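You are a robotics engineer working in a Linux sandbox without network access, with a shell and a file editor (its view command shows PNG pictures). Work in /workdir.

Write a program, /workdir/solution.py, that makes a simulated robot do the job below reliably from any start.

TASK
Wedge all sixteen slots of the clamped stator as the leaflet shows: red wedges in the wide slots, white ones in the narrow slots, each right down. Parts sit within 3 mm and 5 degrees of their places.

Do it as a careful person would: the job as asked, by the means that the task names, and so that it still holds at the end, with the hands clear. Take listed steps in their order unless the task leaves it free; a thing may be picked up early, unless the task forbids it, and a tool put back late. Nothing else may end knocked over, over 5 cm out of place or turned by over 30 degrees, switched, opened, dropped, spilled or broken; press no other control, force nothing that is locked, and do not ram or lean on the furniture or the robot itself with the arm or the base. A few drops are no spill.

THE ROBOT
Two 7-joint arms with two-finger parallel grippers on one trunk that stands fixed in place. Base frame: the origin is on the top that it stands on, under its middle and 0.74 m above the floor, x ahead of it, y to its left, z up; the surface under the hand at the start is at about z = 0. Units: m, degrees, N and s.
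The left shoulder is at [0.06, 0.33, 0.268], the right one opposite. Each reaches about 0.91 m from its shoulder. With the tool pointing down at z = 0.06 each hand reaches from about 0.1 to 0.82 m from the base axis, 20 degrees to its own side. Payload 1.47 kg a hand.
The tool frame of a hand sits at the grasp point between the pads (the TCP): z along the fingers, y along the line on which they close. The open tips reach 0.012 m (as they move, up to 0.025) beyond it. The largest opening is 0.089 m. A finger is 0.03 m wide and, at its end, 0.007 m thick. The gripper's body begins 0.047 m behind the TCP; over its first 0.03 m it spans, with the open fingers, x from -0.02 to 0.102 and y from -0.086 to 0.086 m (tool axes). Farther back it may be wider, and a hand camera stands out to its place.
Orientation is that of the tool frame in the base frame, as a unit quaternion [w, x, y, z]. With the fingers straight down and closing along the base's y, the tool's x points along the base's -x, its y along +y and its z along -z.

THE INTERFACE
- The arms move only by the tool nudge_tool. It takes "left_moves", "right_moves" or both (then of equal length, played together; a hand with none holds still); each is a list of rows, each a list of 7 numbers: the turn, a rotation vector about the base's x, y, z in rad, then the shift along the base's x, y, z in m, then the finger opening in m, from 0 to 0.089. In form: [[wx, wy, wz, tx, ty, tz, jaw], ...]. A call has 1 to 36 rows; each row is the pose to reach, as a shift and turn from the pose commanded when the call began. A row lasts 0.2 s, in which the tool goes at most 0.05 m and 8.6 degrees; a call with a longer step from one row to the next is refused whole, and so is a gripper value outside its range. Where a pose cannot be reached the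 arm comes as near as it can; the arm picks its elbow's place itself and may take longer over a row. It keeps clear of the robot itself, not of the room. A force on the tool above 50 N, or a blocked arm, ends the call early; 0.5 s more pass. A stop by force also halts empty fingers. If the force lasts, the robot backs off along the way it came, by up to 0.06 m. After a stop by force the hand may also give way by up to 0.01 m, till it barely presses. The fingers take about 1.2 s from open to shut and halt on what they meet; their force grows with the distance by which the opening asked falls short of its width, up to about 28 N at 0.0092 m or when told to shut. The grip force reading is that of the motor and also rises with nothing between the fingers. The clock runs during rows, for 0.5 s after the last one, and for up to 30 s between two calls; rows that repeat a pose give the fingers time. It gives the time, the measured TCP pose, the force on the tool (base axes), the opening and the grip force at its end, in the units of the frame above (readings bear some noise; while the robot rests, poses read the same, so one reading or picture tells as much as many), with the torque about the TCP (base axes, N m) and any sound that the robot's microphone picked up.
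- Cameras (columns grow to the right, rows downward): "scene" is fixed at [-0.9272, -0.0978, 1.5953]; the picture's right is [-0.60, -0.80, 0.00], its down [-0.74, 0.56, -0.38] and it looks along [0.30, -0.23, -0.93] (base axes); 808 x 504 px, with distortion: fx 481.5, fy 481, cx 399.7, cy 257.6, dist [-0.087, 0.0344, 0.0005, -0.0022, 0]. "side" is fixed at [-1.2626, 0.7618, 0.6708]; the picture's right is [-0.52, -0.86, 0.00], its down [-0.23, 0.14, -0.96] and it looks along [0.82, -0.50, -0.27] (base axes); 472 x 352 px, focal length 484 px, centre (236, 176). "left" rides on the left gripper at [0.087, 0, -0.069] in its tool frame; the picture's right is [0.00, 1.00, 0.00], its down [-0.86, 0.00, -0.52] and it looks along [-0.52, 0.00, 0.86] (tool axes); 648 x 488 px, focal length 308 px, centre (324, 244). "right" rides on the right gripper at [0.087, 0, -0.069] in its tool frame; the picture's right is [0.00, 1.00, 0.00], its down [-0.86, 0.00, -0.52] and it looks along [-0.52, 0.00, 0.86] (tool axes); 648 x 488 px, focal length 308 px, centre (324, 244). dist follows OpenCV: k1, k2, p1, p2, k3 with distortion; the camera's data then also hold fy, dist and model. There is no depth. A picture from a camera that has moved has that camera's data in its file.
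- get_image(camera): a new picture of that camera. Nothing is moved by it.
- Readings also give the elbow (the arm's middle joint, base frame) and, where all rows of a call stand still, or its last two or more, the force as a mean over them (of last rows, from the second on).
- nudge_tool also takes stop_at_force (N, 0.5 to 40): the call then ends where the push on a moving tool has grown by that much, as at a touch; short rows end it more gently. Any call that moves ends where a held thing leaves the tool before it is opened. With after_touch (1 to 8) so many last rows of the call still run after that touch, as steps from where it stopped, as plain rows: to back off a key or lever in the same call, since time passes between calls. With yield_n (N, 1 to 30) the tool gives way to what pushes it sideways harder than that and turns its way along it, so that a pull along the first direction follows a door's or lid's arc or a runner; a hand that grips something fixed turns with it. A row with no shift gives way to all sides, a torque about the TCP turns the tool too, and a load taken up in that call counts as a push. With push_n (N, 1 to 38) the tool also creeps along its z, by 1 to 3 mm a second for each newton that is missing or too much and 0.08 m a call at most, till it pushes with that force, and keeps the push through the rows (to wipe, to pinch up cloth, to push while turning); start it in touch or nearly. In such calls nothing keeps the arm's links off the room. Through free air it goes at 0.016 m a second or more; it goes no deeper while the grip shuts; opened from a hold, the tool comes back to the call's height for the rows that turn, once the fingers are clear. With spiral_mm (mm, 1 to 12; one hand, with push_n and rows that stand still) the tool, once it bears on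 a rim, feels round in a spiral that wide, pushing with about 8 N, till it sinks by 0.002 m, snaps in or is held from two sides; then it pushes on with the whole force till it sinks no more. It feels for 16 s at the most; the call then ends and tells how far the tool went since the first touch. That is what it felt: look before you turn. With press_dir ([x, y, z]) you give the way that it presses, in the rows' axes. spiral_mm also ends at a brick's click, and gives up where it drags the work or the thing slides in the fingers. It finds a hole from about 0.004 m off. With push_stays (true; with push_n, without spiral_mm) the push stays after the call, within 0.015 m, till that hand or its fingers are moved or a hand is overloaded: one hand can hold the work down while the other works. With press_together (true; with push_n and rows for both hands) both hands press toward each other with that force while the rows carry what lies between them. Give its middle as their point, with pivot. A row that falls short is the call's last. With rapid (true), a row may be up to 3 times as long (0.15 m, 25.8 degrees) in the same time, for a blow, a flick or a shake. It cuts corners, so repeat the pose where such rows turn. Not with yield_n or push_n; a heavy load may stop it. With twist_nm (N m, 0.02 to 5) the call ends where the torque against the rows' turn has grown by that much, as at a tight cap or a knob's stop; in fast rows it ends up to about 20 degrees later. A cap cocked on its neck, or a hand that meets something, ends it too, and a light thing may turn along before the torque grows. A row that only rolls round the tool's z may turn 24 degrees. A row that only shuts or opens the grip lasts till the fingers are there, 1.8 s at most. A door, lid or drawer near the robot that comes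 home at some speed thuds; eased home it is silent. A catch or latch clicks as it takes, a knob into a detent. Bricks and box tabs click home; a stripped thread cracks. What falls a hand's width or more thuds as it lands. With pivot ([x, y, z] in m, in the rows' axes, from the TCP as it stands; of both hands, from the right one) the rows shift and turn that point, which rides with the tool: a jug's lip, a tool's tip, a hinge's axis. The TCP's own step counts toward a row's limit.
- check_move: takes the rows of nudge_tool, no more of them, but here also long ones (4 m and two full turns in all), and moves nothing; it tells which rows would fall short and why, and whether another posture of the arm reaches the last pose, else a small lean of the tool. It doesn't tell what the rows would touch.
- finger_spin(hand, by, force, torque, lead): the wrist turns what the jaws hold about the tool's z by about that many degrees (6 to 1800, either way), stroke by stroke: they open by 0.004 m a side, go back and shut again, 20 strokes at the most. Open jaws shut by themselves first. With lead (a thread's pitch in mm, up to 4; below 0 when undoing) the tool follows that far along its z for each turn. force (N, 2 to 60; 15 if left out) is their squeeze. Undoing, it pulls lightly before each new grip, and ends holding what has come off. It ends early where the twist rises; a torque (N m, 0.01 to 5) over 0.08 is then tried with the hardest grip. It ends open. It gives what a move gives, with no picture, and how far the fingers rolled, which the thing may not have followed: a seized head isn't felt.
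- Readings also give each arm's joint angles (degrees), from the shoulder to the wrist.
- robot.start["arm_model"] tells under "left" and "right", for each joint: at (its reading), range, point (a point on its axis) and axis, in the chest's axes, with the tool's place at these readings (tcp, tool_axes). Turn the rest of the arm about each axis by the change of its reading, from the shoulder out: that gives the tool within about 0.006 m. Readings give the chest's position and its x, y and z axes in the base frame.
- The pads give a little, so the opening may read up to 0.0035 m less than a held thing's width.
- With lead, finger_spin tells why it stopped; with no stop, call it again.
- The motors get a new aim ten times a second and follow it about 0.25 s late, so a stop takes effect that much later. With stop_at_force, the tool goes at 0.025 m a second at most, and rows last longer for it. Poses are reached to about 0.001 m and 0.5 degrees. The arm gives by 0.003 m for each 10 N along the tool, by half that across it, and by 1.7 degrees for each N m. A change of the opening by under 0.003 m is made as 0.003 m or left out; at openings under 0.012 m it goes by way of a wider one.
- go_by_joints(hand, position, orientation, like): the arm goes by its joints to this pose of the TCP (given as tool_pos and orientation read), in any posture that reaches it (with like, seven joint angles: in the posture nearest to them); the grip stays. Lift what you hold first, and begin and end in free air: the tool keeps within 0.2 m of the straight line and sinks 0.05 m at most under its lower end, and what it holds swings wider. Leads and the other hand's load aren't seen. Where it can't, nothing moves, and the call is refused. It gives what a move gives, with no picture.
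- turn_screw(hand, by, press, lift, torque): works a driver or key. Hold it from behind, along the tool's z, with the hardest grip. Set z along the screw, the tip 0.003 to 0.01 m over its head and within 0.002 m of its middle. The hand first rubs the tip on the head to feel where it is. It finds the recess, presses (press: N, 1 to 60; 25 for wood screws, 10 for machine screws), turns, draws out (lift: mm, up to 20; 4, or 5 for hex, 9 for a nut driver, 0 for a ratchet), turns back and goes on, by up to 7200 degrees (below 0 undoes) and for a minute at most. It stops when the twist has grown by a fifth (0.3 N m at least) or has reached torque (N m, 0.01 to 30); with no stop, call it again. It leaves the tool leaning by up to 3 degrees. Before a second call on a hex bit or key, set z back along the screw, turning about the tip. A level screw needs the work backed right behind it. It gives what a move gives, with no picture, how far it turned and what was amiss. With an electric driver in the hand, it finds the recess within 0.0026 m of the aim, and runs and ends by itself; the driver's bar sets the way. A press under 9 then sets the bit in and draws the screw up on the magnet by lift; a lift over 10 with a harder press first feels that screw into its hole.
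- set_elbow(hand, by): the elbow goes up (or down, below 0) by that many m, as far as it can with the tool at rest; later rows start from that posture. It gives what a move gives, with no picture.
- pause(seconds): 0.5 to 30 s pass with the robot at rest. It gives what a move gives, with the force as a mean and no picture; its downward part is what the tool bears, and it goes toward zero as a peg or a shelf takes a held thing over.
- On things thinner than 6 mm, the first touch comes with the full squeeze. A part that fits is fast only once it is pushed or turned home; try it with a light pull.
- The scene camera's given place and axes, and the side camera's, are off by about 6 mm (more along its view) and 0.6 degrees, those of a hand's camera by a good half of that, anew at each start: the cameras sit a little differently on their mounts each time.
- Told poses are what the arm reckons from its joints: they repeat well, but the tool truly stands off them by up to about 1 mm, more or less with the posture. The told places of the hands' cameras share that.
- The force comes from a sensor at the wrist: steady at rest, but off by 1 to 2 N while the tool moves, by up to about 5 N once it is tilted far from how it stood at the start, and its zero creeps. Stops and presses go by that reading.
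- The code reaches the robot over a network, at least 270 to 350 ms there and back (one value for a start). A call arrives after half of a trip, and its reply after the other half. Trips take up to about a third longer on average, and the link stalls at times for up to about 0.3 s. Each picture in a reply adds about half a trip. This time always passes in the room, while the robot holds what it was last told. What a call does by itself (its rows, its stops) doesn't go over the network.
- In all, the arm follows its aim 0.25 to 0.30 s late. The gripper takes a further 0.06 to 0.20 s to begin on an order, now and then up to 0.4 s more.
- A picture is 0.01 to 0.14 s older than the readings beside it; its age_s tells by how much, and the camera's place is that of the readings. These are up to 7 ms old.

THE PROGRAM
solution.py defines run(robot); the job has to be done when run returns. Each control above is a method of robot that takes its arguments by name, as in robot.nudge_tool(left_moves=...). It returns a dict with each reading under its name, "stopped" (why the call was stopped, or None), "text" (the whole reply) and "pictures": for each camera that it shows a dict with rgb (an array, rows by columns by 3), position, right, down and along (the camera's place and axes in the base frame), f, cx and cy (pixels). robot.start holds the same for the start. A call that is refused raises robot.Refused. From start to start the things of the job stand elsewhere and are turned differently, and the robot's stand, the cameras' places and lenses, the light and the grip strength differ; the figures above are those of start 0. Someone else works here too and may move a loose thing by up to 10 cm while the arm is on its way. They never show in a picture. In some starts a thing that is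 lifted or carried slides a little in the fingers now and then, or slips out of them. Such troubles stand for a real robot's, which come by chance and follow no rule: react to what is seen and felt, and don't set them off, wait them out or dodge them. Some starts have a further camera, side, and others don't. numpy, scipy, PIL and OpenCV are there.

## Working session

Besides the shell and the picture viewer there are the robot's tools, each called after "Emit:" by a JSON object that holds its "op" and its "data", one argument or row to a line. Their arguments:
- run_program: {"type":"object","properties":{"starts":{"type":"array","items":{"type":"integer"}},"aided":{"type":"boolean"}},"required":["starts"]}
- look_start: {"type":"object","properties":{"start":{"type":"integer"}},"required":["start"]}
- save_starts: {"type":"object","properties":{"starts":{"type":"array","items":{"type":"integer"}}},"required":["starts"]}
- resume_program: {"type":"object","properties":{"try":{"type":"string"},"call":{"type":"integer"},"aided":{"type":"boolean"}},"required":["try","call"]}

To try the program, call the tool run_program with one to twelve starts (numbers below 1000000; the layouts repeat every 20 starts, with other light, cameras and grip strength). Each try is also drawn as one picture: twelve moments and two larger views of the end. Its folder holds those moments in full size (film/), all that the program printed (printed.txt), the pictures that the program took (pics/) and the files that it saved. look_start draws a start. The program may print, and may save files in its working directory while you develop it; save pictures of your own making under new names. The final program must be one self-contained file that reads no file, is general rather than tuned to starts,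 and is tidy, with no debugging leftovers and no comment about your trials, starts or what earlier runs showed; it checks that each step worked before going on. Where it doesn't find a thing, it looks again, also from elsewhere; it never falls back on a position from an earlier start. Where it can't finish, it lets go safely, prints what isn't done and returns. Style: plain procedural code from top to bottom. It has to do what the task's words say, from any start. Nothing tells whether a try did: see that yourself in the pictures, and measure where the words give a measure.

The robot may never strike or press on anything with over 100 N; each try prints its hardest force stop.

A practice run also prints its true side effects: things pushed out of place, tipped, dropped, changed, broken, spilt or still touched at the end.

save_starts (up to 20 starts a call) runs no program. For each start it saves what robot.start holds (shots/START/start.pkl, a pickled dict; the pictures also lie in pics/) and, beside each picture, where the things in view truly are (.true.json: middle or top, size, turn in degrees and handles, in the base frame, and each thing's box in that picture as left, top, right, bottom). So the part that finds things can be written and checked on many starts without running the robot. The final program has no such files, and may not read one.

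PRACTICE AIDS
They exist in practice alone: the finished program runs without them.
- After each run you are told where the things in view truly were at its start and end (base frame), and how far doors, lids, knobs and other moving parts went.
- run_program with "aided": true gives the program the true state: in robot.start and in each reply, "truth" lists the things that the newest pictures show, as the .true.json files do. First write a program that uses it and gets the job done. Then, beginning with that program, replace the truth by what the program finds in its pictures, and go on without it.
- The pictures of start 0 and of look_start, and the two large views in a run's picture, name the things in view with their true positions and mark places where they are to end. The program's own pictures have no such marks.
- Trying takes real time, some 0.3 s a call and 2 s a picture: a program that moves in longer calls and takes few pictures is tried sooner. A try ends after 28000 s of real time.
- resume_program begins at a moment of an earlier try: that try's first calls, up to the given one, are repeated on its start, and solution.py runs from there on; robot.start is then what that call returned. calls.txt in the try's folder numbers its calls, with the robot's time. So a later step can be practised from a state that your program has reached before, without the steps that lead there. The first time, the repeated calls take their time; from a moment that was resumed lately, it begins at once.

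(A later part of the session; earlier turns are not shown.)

View /workdir/view/a.png

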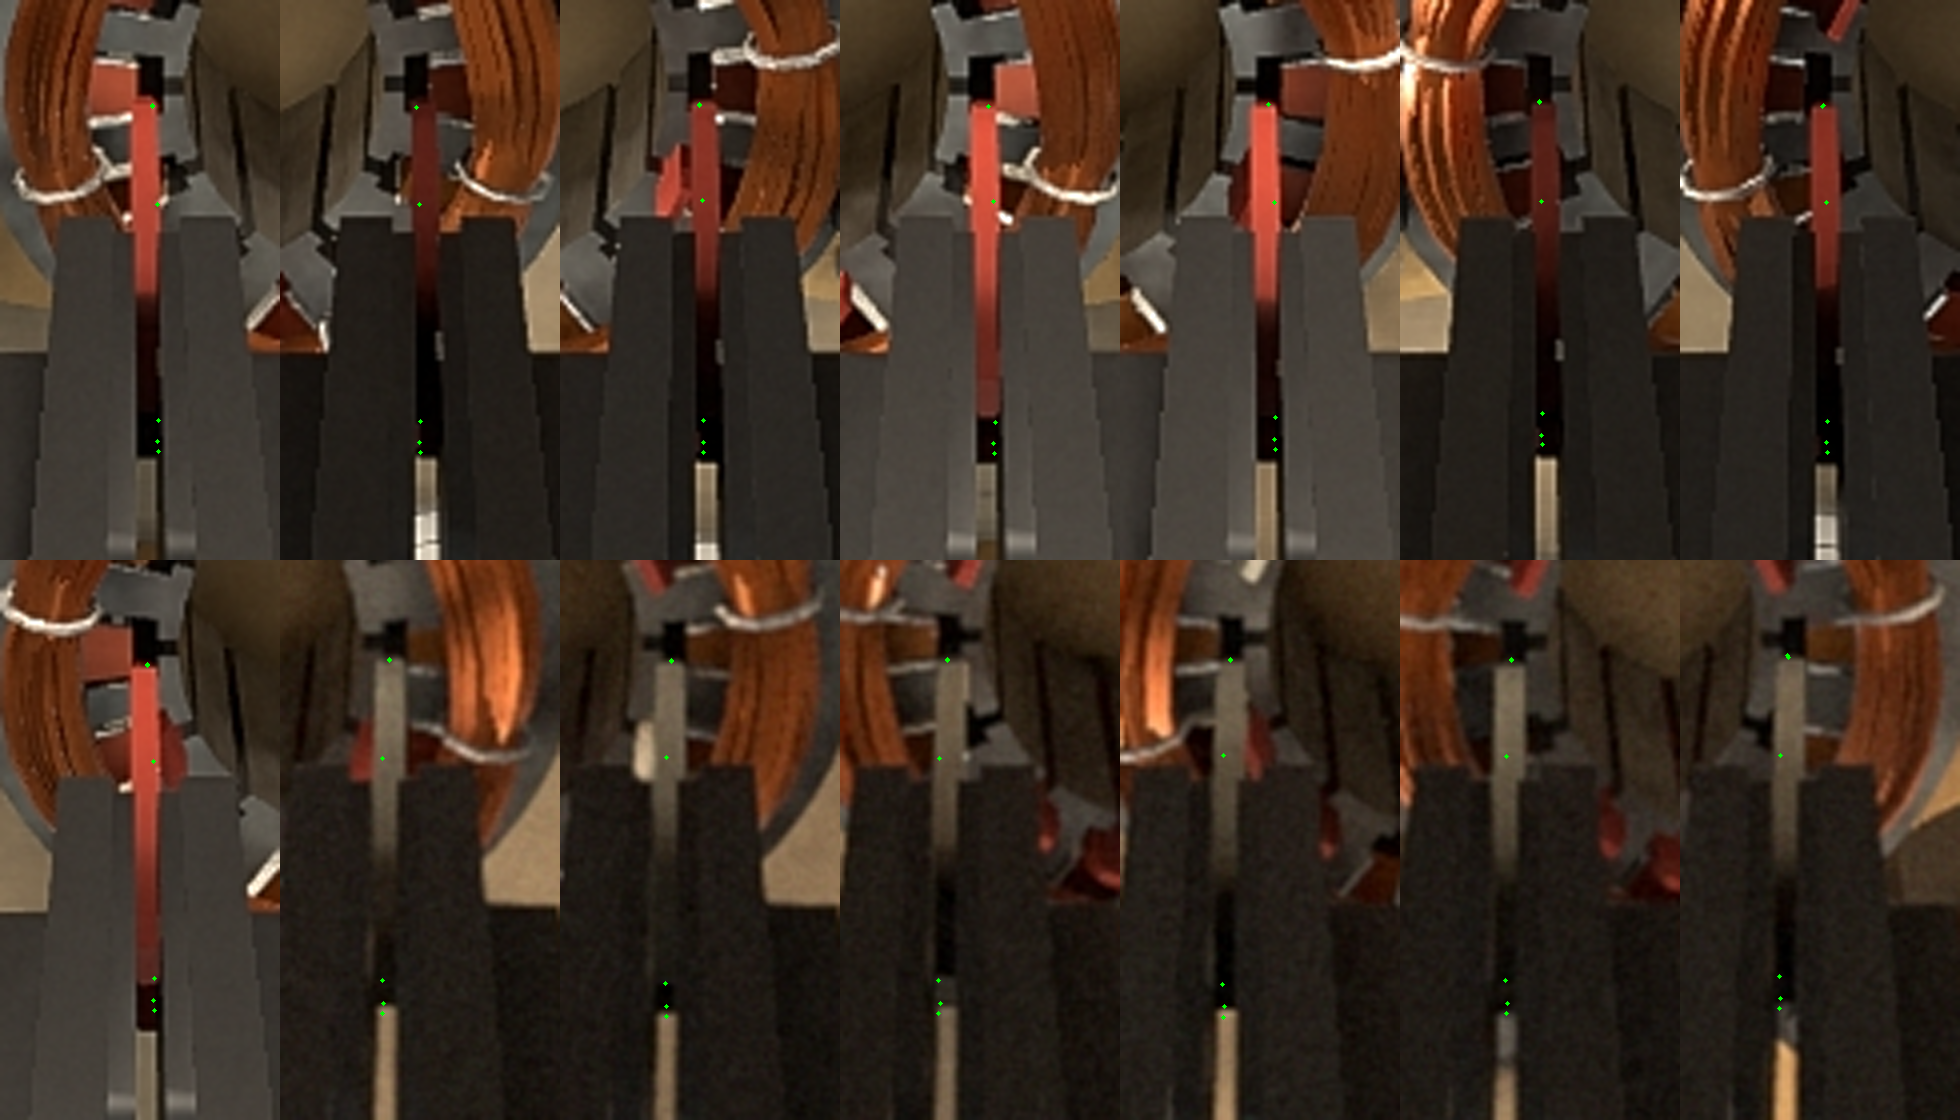

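```bash
cd /workdir && cat main.py
```

```text
"""Wedge the sixteen slots of the clamped stator: the red wedges first, then the white ones."""
import cv2
import numpy as np
from scipy.optimize import least_squares
from scipy.spatial.transform import Rotation

# The parts (m). Slots count anticlockwise and come in pairs, wide and narrow by turns.
FACE_Z = 0.070
FLOOR_Z = 0.026
BORE = 0.03285
LIP = 0.03585
NECK = 0.00116
SLOT_RADIUS = 0.0372
SLOT_ANGLES = np.radians(11.25 + 22.5 * np.arange(16))
SLOT_COLOURS = ['red' if k % 4 in (0, 3) else 'white' for k in range(16)]
SLOT_HALF_WIDTH = {'red': 0.0043, 'white': 0.0031}
PLATE_HALF = np.array([0.072, 0.097])
WEDGE_LENGTH = 0.052
BLOCK_HALF = np.array([0.035, 0.070])
BLOCK_Z = 0.018
POCKETS = np.array([[x, y] for y in (-0.054, -0.018, 0.018, 0.054) for x in (-0.019, 0.019)])

# The hand and the heights of its TCP (m).
FINGER_REACH = 0.0245
OPEN, AJAR, SHUT = 0.089, 0.018, 0.0
SURVEY_Z = 0.30
CARRY_Z = 0.160
PEEK_Z = 0.100
GRASP_Z = 0.062
UP = np.array([0.0, 0.0, 1.0])


class Trouble(Exception):
    """A step has failed and cannot be mended."""


# ---------------------------------------------------------------- geometry

def turn(angle):
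    """The rotation by an angle about the vertical."""
    return Rotation.from_rotvec(angle * UP).as_matrix()


def attitude(yaw, pitch=0.0):
    """The tool's axes with the fingers down, pitched about the closing line, then yawed."""
    return turn(yaw) @ Rotation.from_rotvec([0, pitch, 0]).as_matrix() @ np.diag([-1.0, 1.0, -1.0])


def at(point, z):
    return np.array([point[0], point[1], z])


def place(pose, xy, z):
    """Points given in the flat frame pose = (x, y, yaw), in the base frame at the height z."""
    xy = np.asarray(xy, float)
    c, s = np.cos(pose[2]), np.sin(pose[2])
    x, y = pose[0] + c * xy[..., 0] - s * xy[..., 1], pose[1] + s * xy[..., 0] + c * xy[..., 1]
    return np.stack([x, y, z + np.zeros_like(x)], -1)


def local(pose, points):
    """The flat coordinates of base-frame points in the frame pose = (x, y, yaw)."""
    return (np.asarray(points)[..., :2] - pose[:2]) @ turn(pose[2])[:2, :2]


def heading(angle):
    return np.array([np.cos(angle), np.sin(angle), 0.0])


def handy_yaw(arm, yaw):
    """Of the two yaws that put the jaws on the same line, the one that suits this arm's wrist."""
    middle = arm['side'] * np.radians(60)
    return middle + (yaw - middle + np.pi / 2) % np.pi - np.pi / 2


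# ---------------------------------------------------------------- moving

def read(arm, reply):
    name = arm['name']
    w, x, y, z = reply[name + '_orientation']
    arm['pos'] = np.array(reply[name + '_tool_pos'])
    arm['rot'] = Rotation.from_quat([x, y, z, w]).as_matrix()
    arm['width'] = reply[name + '_width']
    arm['force'] = np.array(reply[name + '_ft_force'])


def new_arm(robot, name, side):
    arm = {'name': name, 'side': side, 'jaw': OPEN, 'mount': np.zeros(6)}
    read(arm, robot.start)
    arm['aim'], arm['aim_rot'] = arm['pos'], arm['rot']
    return arm


def move(robot, arm, *stops, rot=None, jaw=None, step=0.03, rest=1, touch=None):
    """Go through the stops, turning to rot on the longest leg. Gives why it was stopped, or None."""
    rot = arm['aim_rot'] if rot is None else rot
    arm['jaw'] = arm['jaw'] if jaw is None else jaw
    corners = np.array([arm['aim'], *(stops or [arm['aim']])]) - arm['aim']
    lengths = np.linalg.norm(np.diff(corners, axis=0), axis=1)
    twist = Rotation.from_matrix(rot @ arm['aim_rot'].T).as_rotvec()
    turning = int(np.argmax(np.linalg.norm(np.diff(corners[:, :2], axis=0), axis=1)))
    rows = []
    for leg, length in enumerate(lengths):
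        count = max(1, length / step, np.linalg.norm(twist) / np.radians(8) * (leg == turning))
        for share in np.arange(1, np.ceil(count) + 1) / np.ceil(count):
            turned = share if leg == turning else float(leg > turning)
            rows.append([*(twist * turned), *(corners[leg] + share * (corners[leg + 1] - corners[leg]))])
        rows += [rows[-1]] * (1 if leg < len(lengths) - 1 else rest)
    origin, origin_rot = arm['aim'], arm['aim_rot']
    options = {} if touch is None else {'stop_at_force': touch}
    for first in range(0, len(rows), 36):
        done_rot = Rotation.from_matrix(arm['aim_rot'] @ origin_rot.T)
        batch = [[*(Rotation.from_rotvec(row[:3]) * done_rot.inv()).as_rotvec(),
                  *(origin + row[3:] - arm['aim']), arm['jaw']] for row in rows[first:first + 36]]
        reply = robot.nudge_tool(**{arm['name'] + '_moves': np.array(batch).tolist()}, **options)
        read(arm, reply)
        if reply['stopped']:
            arm['aim'], arm['aim_rot'] = arm['pos'], arm['rot']
            return reply['stopped']
        arm['aim'] = arm['aim'] + batch[-1][3:6]
        arm['aim_rot'] = Rotation.from_rotvec(batch[-1][:3]).as_matrix() @ arm['aim_rot']
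    if np.linalg.norm(arm['force']) < 2.0:
        drift = Rotation.from_matrix(arm['rot'] @ arm['aim_rot'].T).as_rotvec()
        arm['aim'] = arm['aim'] + 0.2 * (arm['pos'] - arm['aim'])
        arm['aim_rot'] = Rotation.from_rotvec(0.2 * drift).as_matrix() @ arm['aim_rot']
    return None


def travel(robot, arm, goal, rot, jaw=None, clear=CARRY_Z):
    """Rise to a clear height, go across and come down on the goal."""
    height = max(clear, goal[2])
    stops = [at(goal, height)]
    if arm['aim'][2] < height - 0.002:
        stops.insert(0, at(arm['aim'], height))
    if goal[2] < height - 0.002:
        stops.append(goal)
    return move(robot, arm, *stops, rot=rot, jaw=jaw, rest=2)


def park(robot, arm):
    travel(robot, arm, np.array([0.27, 0.36 * arm['side'], SURVEY_Z]), attitude(0.0), OPEN)


# ---------------------------------------------------------------- pictures

def remount(view, mount):
    """The view with the camera's shift and turn on its mount applied to its told pose."""
    axes = view['told_axes']
    return dict(view, pos=view['told_pos'] + axes @ mount[:3],
                axes=axes @ Rotation.from_rotvec(mount[3:]).as_matrix())


def project(view, points):
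    seen = (np.asarray(points) - view['pos']) @ view['axes']
    return view['centre'] + view['f'] * seen[..., :2] / np.maximum(seen[..., 2:], 1e-3)


def sample(view, layer, points):
    """A layer of the view at points in the base frame; zero outside the picture."""
    pixels = project(view, points).astype(np.float32)
    grid = pixels.reshape(-1, pixels.shape[-2], 2)
    values = cv2.remap(view[layer], grid[..., 0], grid[..., 1], cv2.INTER_LINEAR)
    return values.reshape(pixels.shape[:-1])


def finger_mask(view, arm):
    """One where the picture shows the room, zero where it shows the hand's own fingers."""
    free = np.ones(view['grey'].shape, np.uint8)
    half = arm['width'] / 2
    tip = FINGER_REACH - 0.011 * (arm['width'] / OPEN) ** 3
    for sign in (-1, 1):
        for inner, outer, back, front in ((-0.002, 0.010, -0.045, tip + 0.003),
                                          (0.0, 0.016, -0.045, tip - 0.018),
                                          (0.0, 0.040, -0.060, tip - 0.036)):
            box = [[x, sign * (half + y), z] for x in (-0.018, 0.018) for y in (inner, outer) for z in (back, front)]
            outline = cv2.convexHull(project(view, arm['pos'] + box @ arm['rot'].T).astype(np.int32))
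            cv2.fillConvexPoly(free, outline, 0)
    free[[0, -1], :] = free[:, [0, -1]] = 0
    return free.astype(np.float32)


def make_view(picture, arm):
    rgb = picture['rgb']
    centre = np.array([picture['cx'], picture['cy']]) - 0.5
    if picture.get('dist') is not None:
        lens = np.array([[picture['f'], 0, centre[0]], [0, picture.get('fy', picture['f']), centre[1]], [0, 0, 1]])
        ideal = np.array([[picture['f'], 0, centre[0]], [0, picture['f'], centre[1]], [0, 0, 1]])
        rgb = cv2.undistort(rgb, lens, np.asarray(picture['dist'], float), None, ideal)
    soft = cv2.GaussianBlur(rgb.astype(np.float32), (0, 0), 0.7)
    logs = np.log(soft + 8)
    axes = np.stack([picture['right'], picture['down'], picture['along']], 1)
    view = {'told_pos': np.array(picture['position']), 'told_axes': Rotation.from_matrix(axes).as_matrix(),
            'f': picture['f'], 'centre': centre, 'grey': np.sqrt(soft.mean(2)), 'blue': logs[..., 2].copy(),
            'warm': logs[..., 0] - logs[..., 2], 'red': logs[..., 0] - logs[..., 1]}
    view = remount(view, arm['mount'])
    view['free'] = finger_mask(view, arm)
    return view


def look(robot, arm):
    return make_view(robot.get_image(camera=arm['name'])['pictures'][arm['name']], arm)


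def ground(middle, half, pitch, z):
    """A level square grid of points; rows run along x, columns along y."""
    steps = np.arange(-round(half / pitch), round(half / pitch) + 1) * pitch
    x, y = np.meshgrid(middle[0] + steps, middle[1] + steps, indexing='ij')
    return np.stack([x, y, np.full_like(x, z)], -1)


def correlate(image, kernel):
    return cv2.filter2D(image.astype(np.float32), -1, kernel.astype(np.float32), borderType=cv2.BORDER_CONSTANT)


def find_edges(view, layer, points, normals, reach, least):
    """Near each point, the pixel where the layer rises most along the normal, the edge's normal
    in the picture, and a weight that is zero where no edge shows."""
    shifts = np.linspace(-reach, reach, 31)
    line = points[:, None] + shifts[:, None] * normals[:, None]
    span = 0.8 * np.linalg.norm(points - view['pos'], axis=1)[:, None, None] / view['f'] * normals[:, None]
    rise = sample(view, layer, line + span) - sample(view, layer, line - span)
    best, where = rise.max(1), rise.argmax(1)
    crest = np.clip(rise - 0.7 * best[:, None], 0, None) + 1e-12
    found = points + (crest @ shifts / crest.sum(1))[:, None] * normals
    along = project(view, points + 1e-4 * np.cross(normals, UP)) - project(view, points)
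    across = along[:, ::-1] * [-1, 1] / np.linalg.norm(along, axis=1)[:, None]
    visible = sample(view, 'free', line).min(1) > 0.99
    weights = visible * (best > least) * (where > 0) * (where < 30) * np.clip(best / (5 * least), 0, 1)
    return project(view, found), across, weights, visible


def fit_outline(view, layer, outline, pose, reaches, least, loose):
    """Fit pose = (x, y, yaw, z) so that the outline lies on the picture's edges; only the entries
    listed in loose change. Gives the pose, the share of the outline that fits, and those edges."""
    pose = np.array(pose, float)
    for reach in reaches:
        points = place(pose, outline[:, :2], pose[3] + outline[:, 2])
        normals = place([0, 0, pose[2]], outline[:, 3:5], 0.0)
        pixels, across, weights, visible = find_edges(view, layer, points, normals, reach, least)
        if np.count_nonzero(weights) < 20:
            return pose, 0.0, None

        def misses(trial):
            return ((project(view, place(trial, outline[:, :2], trial[3] + outline[:, 2])) - pixels) * across).sum(1)

        for _ in range(4):
            miss = misses(pose)
            slopes = np.stack([(misses(pose + 1e-5 * np.eye(4)[k]) - miss) / 1e-5 for k in loose], 1)
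            weighted = slopes.T * weights / (1 + (miss / (500 * reach)) ** 2)
            pose[loose] -= np.linalg.solve(weighted @ slopes + 1e-3 * np.eye(len(loose)), weighted @ miss)
    good = (weights > 0) & (np.abs(misses(pose)) < 0.9)
    return pose, good.sum() / max(visible.sum(), len(outline) / 3), (outline[good], pixels[good], across[good])


# ---------------------------------------------------------------- the stator

def stator_outline(filled=()):
    """Edge points of the teeth, as (x, y, z, normal toward the steel)."""
    rows = []
    for k, angle in enumerate(SLOT_ANGLES):
        out, side = heading(angle), heading(angle + np.pi / 2)
        half = SLOT_HALF_WIDTH[SLOT_COLOURS[k]]
        for arc in angle + np.radians(np.linspace(4, 18.5, 9)):
            rows.append([*(BORE * heading(arc)), *heading(arc)[:2]])
        for sign in (-1, 1):
            for depth in (0.0009, 0.0015, 0.0021):
                rows.append([*((BORE + depth) * out + sign * NECK * side), *(sign * side[:2])])
            if k not in filled:
                for offset in np.arange(0.002, half - 0.0005, 0.0006):
                    rows.append([*(LIP * out + sign * offset * side), *(-out[:2])])
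                for depth in (0.0009, 0.0015):
                    rows.append([*((LIP + depth) * out + sign * half * side), *(sign * side[:2])])
    return np.array(rows)


def spot_winding(views):
    """The middle of the copper ring that all the views agree on, or None."""
    grid = ground([0.33, 0.0], 0.40, 0.002, FACE_Z + 0.008)
    radius = np.linalg.norm(ground([0, 0], 0.076, 0.002, 0.0), axis=-1)
    ring = (radius > 0.047) & (radius < 0.056)
    rest = (radius < 0.030) | ((radius > 0.066) & (radius < 0.076))
    scores = []
    for view in views:
        copper = np.clip((sample(view, 'red', grid) - np.median(view['red']) - 0.15) / 0.15, 0, 1)
        scores.append(correlate(copper * sample(view, 'free', grid), ring / ring.sum() - rest / rest.sum()))
    score = np.min(scores, axis=0)
    return grid[np.unravel_index(score.argmax(), score.shape)] if score.max() > 0.45 else None


def match_teeth(view, near, yaws, filled=()):
    """Search around a point for the stator's face, then fit it. Gives what fit_outline gives."""
    outline, pitch = stator_outline(filled), 0.0005
    images = []
    for z in FACE_Z + np.arange(-0.009, 0.0091, 0.003):
        grid = ground(near, 0.058, pitch, z)
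        grey = sample(view, 'grey', grid)
        grey = cv2.GaussianBlur(grey, (0, 0), 1.0) - cv2.GaussianBlur(grey, (0, 0), 6.0)
        images.append((np.tanh(grey) * sample(view, 'free', grid), grid))
    best, start = -np.inf, None
    for yaw in yaws:
        kernel = np.zeros((161, 161), np.float32)
        for sign in (-1, 1):
            cells = place([0, 0, yaw], outline[:, :2] + sign * 0.0008 * outline[:, 3:5], 0.0)[:, :2] / pitch
            np.add.at(kernel, tuple(np.rint(cells + 80).astype(int).T), sign)
        for image, grid in images:
            score = cv2.matchTemplate(image, kernel, cv2.TM_CCORR)
            if score.max() > best:
                x, y, z = grid[80:, 80:][np.unravel_index(score.argmax(), score.shape)]
                best, start = score.max(), [x, y, yaw, z]
    return fit_outline(view, 'grey', outline, start, (0.002, 0.0014, 0.001, 0.0008), 0.15, [0, 1, 2, 3])


def wide_slot_yaw(view, pose):
    """The stator's yaw, stepped by whole slots until the slots counted as wide are the wide ones."""
    beside = [[LIP + depth, sign * 0.0037] for depth in (0.001, 0.0015, 0.002) for sign in (-1, 1)]
    steel = np.array([sample(view, 'grey', place([*pose[:2], pose[2] + angle], beside, pose[3])).mean()
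                      for angle in SLOT_ANGLES])
    wide = np.array(SLOT_COLOURS) == 'red'
    steps = min(range(-2, 2), key=lambda k: np.roll(steel, -k)[wide].mean())
    return pose[2] + steps * np.pi / 8


def survey(robot, arm, x, y):
    travel(robot, arm, np.array([x, y, SURVEY_Z]), attitude(0.0, np.radians(30)), OPEN)
    return look(robot, arm)


def find_stator(robot, arms):
    for x, y in ((0.36, 0.0), (0.42, 0.04), (0.28, -0.04), (0.36, 0.12), (0.36, -0.12)):
        order = sorted(arms, key=lambda arm: -arm['side'] * (y - arms[0]['aim'][1] / 2 - arms[1]['aim'][1] / 2))
        middle = spot_winding([survey(robot, arm, x, y + 0.16 * arm['side']) for arm in order])
        if middle is not None:
            return middle
    raise Trouble('the stator was not found')


def calibrate(robot, arm, middle, filled):
    """Look at the stator from several sides; find its pose and how the camera sits on its mount."""
    sightings, yaws = [], np.radians(np.arange(-11.25, 11.25, 1.25))
    for yaw, pitch, ahead, z in ((0, 30, 0.035, 0.15), (0, 0, 0.02, 0.14), (65, 0, 0.02, 0.19),
                                 (90, 30, 0.035, 0.15), (135, 0, 0.02, 0.14), (90, 0, 0.02, 0.14)):
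        yaw = arm['side'] * np.radians(yaw)
        travel(robot, arm, at(middle + ahead * heading(yaw), z), attitude(yaw, np.radians(pitch)), OPEN, 0.14)
        view = look(robot, arm)
        pose, share, edges = match_teeth(view, middle, yaws, filled)
        if not sightings and share > 0.4:
            yaws = [wide_slot_yaw(view, pose)]
            pose, share, edges = match_teeth(view, middle, yaws, filled)
        if share > 0.55:
            sightings.append((view, pose, edges))
            middle, yaws = at(pose, 0.0), [pose[2]]
    if len(sightings) < 4:
        raise Trouble('the slots of the stator cannot be made out')

    def misses(values):
        stator, mount, offsets = values[:4], values[4:10], values[11:].reshape(-1, 3)
        parts = [offsets.ravel() / 0.00005, mount[:3] / 0.001, mount[3:] / 0.002, [(stator[3] - FACE_Z) / 0.0001]]
        for (view, _, (outline, pixels, across)), offset in zip(sightings, offsets):
            points = place(stator, outline[:, :2] + values[10] * outline[:, 3:5], stator[3]) + offset
            parts.append(((project(remount(view, mount), points) - pixels) * across).sum(1))
        return np.concatenate(parts)

    values = least_squares(misses, [*sightings[0][1], *np.zeros(7 + 3 * len(sightings))], x_scale='jac').x
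    arm['stator'], arm['mount'] = values[:4], values[4:10]


# ---------------------------------------------------------------- the blocks

def block_outline(view, pose):
    """Edge points of the block's silhouette, as (x, y, z, normal toward the wood)."""
    camera, rows = local(pose, view['pos']), []
    for axis in (0, 1):
        for sign in (-1, 1):
            out, along = sign * np.eye(2)[axis], np.eye(2)[1 - axis]
            z = 0.0 if camera @ out > BLOCK_HALF[axis] else BLOCK_Z
            for offset in np.arange(0.004 - BLOCK_HALF[1 - axis], BLOCK_HALF[1 - axis] - 0.003, 0.002):
                rows.append([*(BLOCK_HALF * out + offset * along), z, *(-out)])
    return np.array(rows)


def fit_block(view, pose):
    """The block's pose (x, y, yaw) near a guess, or None if its outline is not there."""
    fitted, share, _ = fit_outline(view, 'warm', block_outline(view, pose), [*pose, 0.0],
                                   (0.007, 0.005, 0.003, 0.002), 0.03, [0, 1, 2])
    return fitted[:3] if share > 0.55 else None


def standing_wedges(view, pose, colour):
    """The numbers of the block's pockets in which a wedge of this colour is seen."""
    wood = place(pose, [[x, y] for x in np.linspace(-0.028, 0.028, 9) for y in (-0.036, 0.0, 0.036)], BLOCK_Z)
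    wood = wood[sample(view, 'free', wood) > 0.99]
    if len(wood) < 5:
        return []
    shift = np.linspace(-0.0015, 0.0015, 5)
    bars = place(pose, POCKETS[:, None, None] + np.stack([0 * shift, shift], 1)[:, None] + np.zeros((8, 2)),
                 np.linspace(0.023, 0.034, 8))
    level = {layer: sample(view, layer, bars) - np.median(sample(view, layer, wood))
             for layer in ('red', 'warm', 'blue')}
    if colour == 'red':
        likeness = level['red'] / 0.2
    else:
        likeness = np.minimum(-level['warm'] / 0.12, 1 + level['blue'] / 0.1)
    seen = np.median(likeness * sample(view, 'free', bars), axis=2).max(1)
    return [k for k in range(len(POCKETS)) if seen[k] > 1]


def spot_blocks(view, stator):
    """The poses of all wooden blocks of the right size in the view."""
    grid = ground([0.30, 0.0], 0.50, 0.0025, BLOCK_Z)
    free = sample(view, 'free', grid)
    warm = sample(view, 'warm', grid)
    wood = np.clip((warm - np.median(warm[free > 0.99]) - 0.06) / 0.1, 0, 1) * free
    wood[(np.abs(local(stator, grid)) < PLATE_HALF).all(-1)] = 0
    cells = ground([0, 0], 0.10, 0.0025, 0.0)
    yaws, scores = np.radians(np.arange(0, 180, 4)), []
    for yaw in yaws:
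        beyond = (np.abs(local([0, 0, yaw], cells)) - BLOCK_HALF).max(-1)
        inside, around = beyond < 0, (beyond > 0.002) & (beyond < 0.016)
        scores.append(correlate(wood, inside / inside.sum() - around / around.sum()))
    score, best_yaw = np.max(scores, axis=0), np.argmax(scores, axis=0)
    blocks = []
    while score.max() > 0.45:
        cell = np.unravel_index(score.argmax(), score.shape)
        pose = fit_block(view, np.array([*grid[cell][:2], yaws[best_yaw[cell]]]))
        if pose is not None:
            blocks.append(pose)
        score[np.linalg.norm(grid - grid[cell], axis=-1) < 0.06] = 0
    return blocks


def find_block(robot, arm, colour):
    """Look from above for the block with wedges of this colour. Gives its pose and their pockets."""
    stator = arm['stator']
    for ahead, aside in ((0.06, 0.16), (0.12, 0.24), (0.0, 0.08), (0.0, 0.28), (0.10, 0.0)):
        view = survey(robot, arm, stator[0] + ahead, stator[1] + aside * arm['side'])
        for pose in spot_blocks(view, stator):
            pockets = standing_wedges(view, pose, colour)
            if pockets:
                return pose, pockets
    return None, []


# ---------------------------------------------------------------- the job

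def holding(arm):
    return 0.001 < arm['width'] < 0.005


def take_wedge(robot, arm, colour):
    """Draw a wedge out of its block, held by its faces near the top. Tells whether that worked."""
    if not arm['pockets']:
        arm['block'], arm['pockets'] = find_block(robot, arm, colour)
        if not arm['pockets']:
            raise Trouble(f'no further {colour} wedge was found')
    pocket = arm['pockets'][0]
    rot = attitude(handy_yaw(arm, arm['block'][2]))
    travel(robot, arm, place(arm['block'], POCKETS[pocket], PEEK_Z), rot, AJAR)
    view = look(robot, arm)
    block = fit_block(view, arm['block'])
    if block is None or pocket not in standing_wedges(view, block, colour):
        arm['pockets'] = []
        return False
    arm['block'], rot = block, attitude(handy_yaw(arm, block[2]))
    grasp = place(block, POCKETS[pocket], GRASP_Z)
    move(robot, arm, at(grasp, GRASP_Z + 0.022), rot=rot, step=0.008, rest=0)
    if move(robot, arm, grasp, step=0.005, touch=5.0):
        move(robot, arm, at(arm['aim'], PEEK_Z))
        arm['pockets'] = []
        return False
    move(robot, arm, jaw=SHUT, rest=2)
    arm['hang'] = arm['pos'][2]
    if not holding(arm):
        move(robot, arm, jaw=AJAR, rest=1)
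        arm['pockets'] = []
        return False
    arm['pockets'].remove(pocket)
    move(robot, arm, at(grasp, GRASP_Z + 0.03), step=0.008, rest=0)
    return holding(arm)


def slot_pose(arm, stator, slot):
    """Where the slot's mouth is, the way outward there, and the tool's attitude for it."""
    angle = stator[2] + SLOT_ANGLES[slot]
    mouth = at(stator, stator[3]) + SLOT_RADIUS * heading(angle)
    return mouth, heading(angle), attitude(handy_yaw(arm, angle + np.pi / 2))


def insert_wedge(robot, arm, slot, filled):
    """Lead the held wedge into the slot and let it slide down. Tells whether it went in."""
    mouth, out, rot = slot_pose(arm, arm['stator'], slot)
    touching = mouth[2] + arm['hang']
    travel(robot, arm, at(mouth, touching + 0.008), rot)
    if not holding(arm):
        return False
    view = look(robot, arm)
    stator, share, _ = fit_outline(view, 'grey', stator_outline(filled), arm['stator'],
                                   (0.0014, 0.001, 0.0008), 0.15, [0, 1])
    if share > 0.3:
        mouth, out, rot = slot_pose(arm, stator, slot)
    for radial, sideways in ((0, 0), (-1, 0), (1, 0), (0, 2), (0, -2), (-2, 0), (2, 0)):
        aim = mouth + 0.001 * (radial * out + sideways * np.cross(UP, out))
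        move(robot, arm, at(aim, touching + 0.003), step=0.004, rest=0)
        move(robot, arm, at(aim, touching - 0.020), step=0.003, touch=5.0)
        if not holding(arm):
            return False
        if arm['pos'][2] < touching - 0.012:
            move(robot, arm, jaw=0.013, rest=2)
            move(robot, arm, at(arm['aim'], touching + 0.004), step=0.008, rest=0)
            return True
    raise Trouble(f'the wedge does not go into slot {slot}')


def press_home(robot, arm, slot):
    """Feel with the shut fingertips that the wedge is right down, and push it if it is not."""
    mouth, out, rot = slot_pose(arm, arm['stator'], slot)
    home = mouth[2] - FACE_Z + FLOOR_Z + WEDGE_LENGTH + FINGER_REACH
    above = mouth - 0.0045 * out
    move(robot, arm, at(above, arm['aim'][2]), jaw=SHUT, rest=2)
    for force in (5.0, 15.0):
        move(robot, arm, at(above, home - 0.004), step=0.004, touch=force, rest=2)
        if arm['pos'][2] < home + 0.0015:
            return True
    return False


def wedge_slots(robot, arm, colour, filled):
    arm['pockets'] = []
    for slot in range(16):
        if SLOT_COLOURS[slot] != colour:
            continue
        for _ in range(6):
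            if take_wedge(robot, arm, colour) and insert_wedge(robot, arm, slot, filled):
                if not press_home(robot, arm, slot):
                    raise Trouble(f'the wedge in slot {slot} does not go right down')
                filled.add(slot)
                break


def run(robot):
    arms = [new_arm(robot, 'left', 1), new_arm(robot, 'right', -1)]
    filled = set()
    middle = find_stator(robot, arms)
    park(robot, arms[1])
    for arm, colour in zip(arms, ('red', 'white')):
        try:
            calibrate(robot, arm, middle, filled)
            wedge_slots(robot, arm, colour, filled)
        except Trouble as trouble:
            print('Not done:', trouble)
        park(robot, arm)
    print('Slots wedged:', len(filled), 'of 16')
```

```bash
cd /workdir && cat hooks.py build.sh viz.py; cat t6.py; cat t7.py; cat t8.py; ls; ls runs; nproc; free -g
```

```text
# ---- practice hooks
import pickle as _pk, traceback as _tb, sys as _sys
np.set_printoptions(precision=4, suppress=True, linewidth=200)
_L = {'n': 0, 'k': 0, 'truth': None, 'f': None}
def _log(*a):
    with open('log.txt', 'a') as f:
        print(*a, file=f)
class _R:
    def __init__(s, r):
        s.r, s.start, s.Refused = r, r.start, r.Refused
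    def __getattr__(s, name):
        def call(**kw):
            rep = getattr(s.r, name)(**kw)
            _L['n'] += 1
            fr = _sys._getframe(1); st = []
            while fr and len(st) < 4:
                st.append(fr.f_code.co_name); fr = fr.f_back
            who = '<'.join(n for n in st if n not in ('move', 'look', '_look', 'w', 'run', '_run'))
            if name == 'get_image':
                _L['pic'] = rep['pictures'][kw['camera']]; _L['truth'] = rep.get('truth')
                _log(_L['n'], 'image', kw['camera'], who)
            else:
                h = kw.get('hand') or ('left' if 'left_moves' in kw else 'right')
                extra = [l for l in rep['text'].split('\n') if not l.startswith(('clock', 'left_', 'right_', 'chest', 'left joints', 'right joints'))]
                if name == 'check_move':
                    _log(_L['n'], name, who, rep['text'][:300]); return rep
                _log(_L['n'], rep.get('clock'), name[:5], h[0], who, rep.get(h + '_tool_pos'), 'F', rep.get(h + '_ft_force'), 'w', rep.get(h + '_width'), [int(a) for a in rep.get(h + '_joint angles', [])], (rep['stopped'] or '')[:110], ' '.join(extra)[:200] if not rep['stopped'] else '')
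            return rep
        return call
_look0 = look
def look(robot, arm):
    v = _look0(robot, arm)
    _pk.dump((_L['pic'], dict(arm), _L['truth'], _sys._getframe(1).f_code.co_name), open(f"v{_L['n']:04d}.pkl", 'wb'))
    if _L['truth']:
        odd = [(t['name'][:4], t['centre'], t['yaw'], t['tilt']) for t in _L['truth'] if t['name'].endswith('wedge') and not (t['tilt'] <= 2 and (abs(t['centre'][2] - 0.026) < 0.001 or abs(t['centre'][2] - 0.052) < 0.0015))]
        if odd: _log('      truth', odd)
    return v
def _wrap(name):
    f = globals()[name]
    def w(*a, **k):
        r = f(*a, **k)
        if name == 'fit_outline': _log('      fit', a[1], r[0] * [1000, 1000, 57.3, 1000], round(r[1], 2))
        elif name == 'calibrate': _log('      calibrated', a[1]['stator'] * [1000, 1000, 57.3, 1000], a[1]['mount'] * [1000, 1000, 1000, 57.3, 57.3, 57.3])
        else: _log('      ', name, '->', r)
        return r
    globals()[name] = w
for _n in _WRAP:
    if _n in globals(): _wrap(_n)
_run0 = run
def run(robot):
    r = _R(robot)
    try:
        (_TEST if '_TEST' in globals() else _run0)(r)
    except Exception:
        _log(_tb.format_exc()); raise
    finally:
        if _L['truth']: _pk.dump(_L['truth'], open('truth.pkl', 'wb'))
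#!/bin/bash
cd /workdir
{ cat main.py; echo "_WRAP='fit_outline calibrate find_block spot_winding standing_wedges take_wedge insert_wedge press_home wedge_in_hand filled_slots spot_fallen'.split()"; [ -n "$1" ] && cat $1; cat hooks.py; } > solution.py
python3 -m py_compile solution.py
import main as M, numpy as np, cv2, pickle, glob
np.set_printoptions(precision=2,suppress=True,linewidth=200)
def lv(path):
    pic,arm,truth,who=pickle.load(open(path,'rb'))
    v=M.make_view(pic,arm); v['rgb']=pic['rgb']
    return v,arm,truth,who
def big(v,s=2):
    im=cv2.resize(v['rgb'],None,fx=s,fy=s,interpolation=cv2.INTER_CUBIC)
    m=cv2.resize(v['free'],None,fx=s,fy=s)>0.5
    cs,_=cv2.findContours(m.astype(np.uint8),cv2.RETR_LIST,cv2.CHAIN_APPROX_NONE);cv2.drawContours(im,cs,-1,(0,120,255),1)
    return im
def dots(im,uv,c,s=2,r=1):
    for u,w in np.reshape(uv,(-1,2)): cv2.circle(im,(int((u+.5)*s),int((w+.5)*s)),r,c,-1)
def save(name,ims,cols=2):
    ims=list(ims)+[np.zeros_like(ims[0])]*(-len(ims)%cols)
    cv2.imwrite(name,np.vstack([np.hstack(ims[i:i+cols]) for i in range(0,len(ims),cols)])[:,:,::-1])
def views(d,who=None):
    for f in sorted(glob.glob(d+'/v*.pkl')):
        if who is None or pickle.load(open(f,'rb'))[3] in who.split(): yield f
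from dev import load,json
import main as M, numpy as np, glob, os, time
np.set_printoptions(precision=1,suppress=True,linewidth=200)
class Rb: pass
for s in sorted(int(x) for x in os.listdir('shots')):
    rb=Rb();rb.start=load(f'shots/{s}/start.pkl')
    th={}
    for f in glob.glob(f'shots/{s}/pics/*.true.json'):
        for t in json.load(open(f))['things']: th[(t['name'],tuple(t.get('centre',[])))]=t
    W=np.array([t['centre'][:2] for t in th.values() if t['name'].endswith('wedge')])
    out=f'{s:2d}'
    for h,sg in (('left',1),('right',-1)):
        arm=M.new_arm(rb,h,sg);v=M.make_view(rb.start['pictures'][h],arm)
        m=M.spot_winding([v]);st=np.array([*m[:2],0]) if m is not None else np.array([5,5,0.])
        out+=f' | {h[0]} {None if m is None else (m[:2]*1000).astype(int)}'
        for b in M.spot_blocks(v,st):
            P=M.place(b,M.POCKETS,0)[:,:2];e=np.median(np.linalg.norm(P[:,None]-W,axis=2).min(1))*1000
            out+=f" [e{e:.0f} r{len(M.standing_wedges(v,b,'red'))} w{len(M.standing_wedges(v,b,'white'))}]"
    print(out)
from viz import *
ims=[]
for n,pose in ((19,[.2435,.1306,1.51]),(37,[.2435,.1306,1.51]),(260,[.2494,-.2531,1.2]),(258,[.2494,-.2531,1.2])):
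    v,arm,_,_=lv(f'runs/009_start0/v{n:04d}.pkl')
    o=M.block_outline(v,np.array(pose));p,sh,e=M.fit_outline(v,'warm',o,[*pose,0],(0.007,0.005,0.003,0.002),0.03,[0,1,2])
    im=big(v,3);dots(im,M.project(v,M.place(p,o[:,:2],o[:,2])),(255,0,0),3);dots(im,e[1],(0,255,0),3)
    dots(im,M.project(v,M.place(p,M.POCKETS,.028)),(0,0,255),3)
    c=(M.project(v,M.at(p,.01))*3).astype(int)
    ims.append(cv2.getRectSubPix(im,(900,560),(float(c[0]),float(c[1]+40))))
save('view/a.png',ims)
from viz import *
import sys
ims=[]
for f in views(sys.argv[1],'insert_wedge'):
    v,arm,truth,_=lv(f)
    im=cv2.resize(v['rgb'][225:365,290:360],None,fx=4,fy=4,interpolation=cv2.INTER_CUBIC)
    P=[arm['pos']+arm['rot']@[x,0,z] for x,z in ((0.004,arm['hang']-0.003),(0.002,arm['hang']),(0.015,.0245),(-.004,arm['hang']-.049),(0.002,arm['hang']-.052),(-0.002,arm['hang']-.052))]
    dots(im,M.project(v,np.array(P))-[290,225],(0,255,0),4,2)
    ims.append(im)
save('view/a.png',ims,7)
__pycache__
build.sh
dev.py
fit0.py
hooks.py
lib0.py
lib1.py
main.py
mont.py
pics
runs
shots
solution.py
start0
t1.py
t2.py
t3.py
t4.py
t5.py
t6.py
t7.py
t8.py
view
viz.py
002_start1
003_start0
004_start0
005_start0
006_start0
007_start0
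009_start0
2
               total        used        free      shared  buff/cache   available
Mem:               3           0           3           0           0           3
Swap:              0           0           0
```

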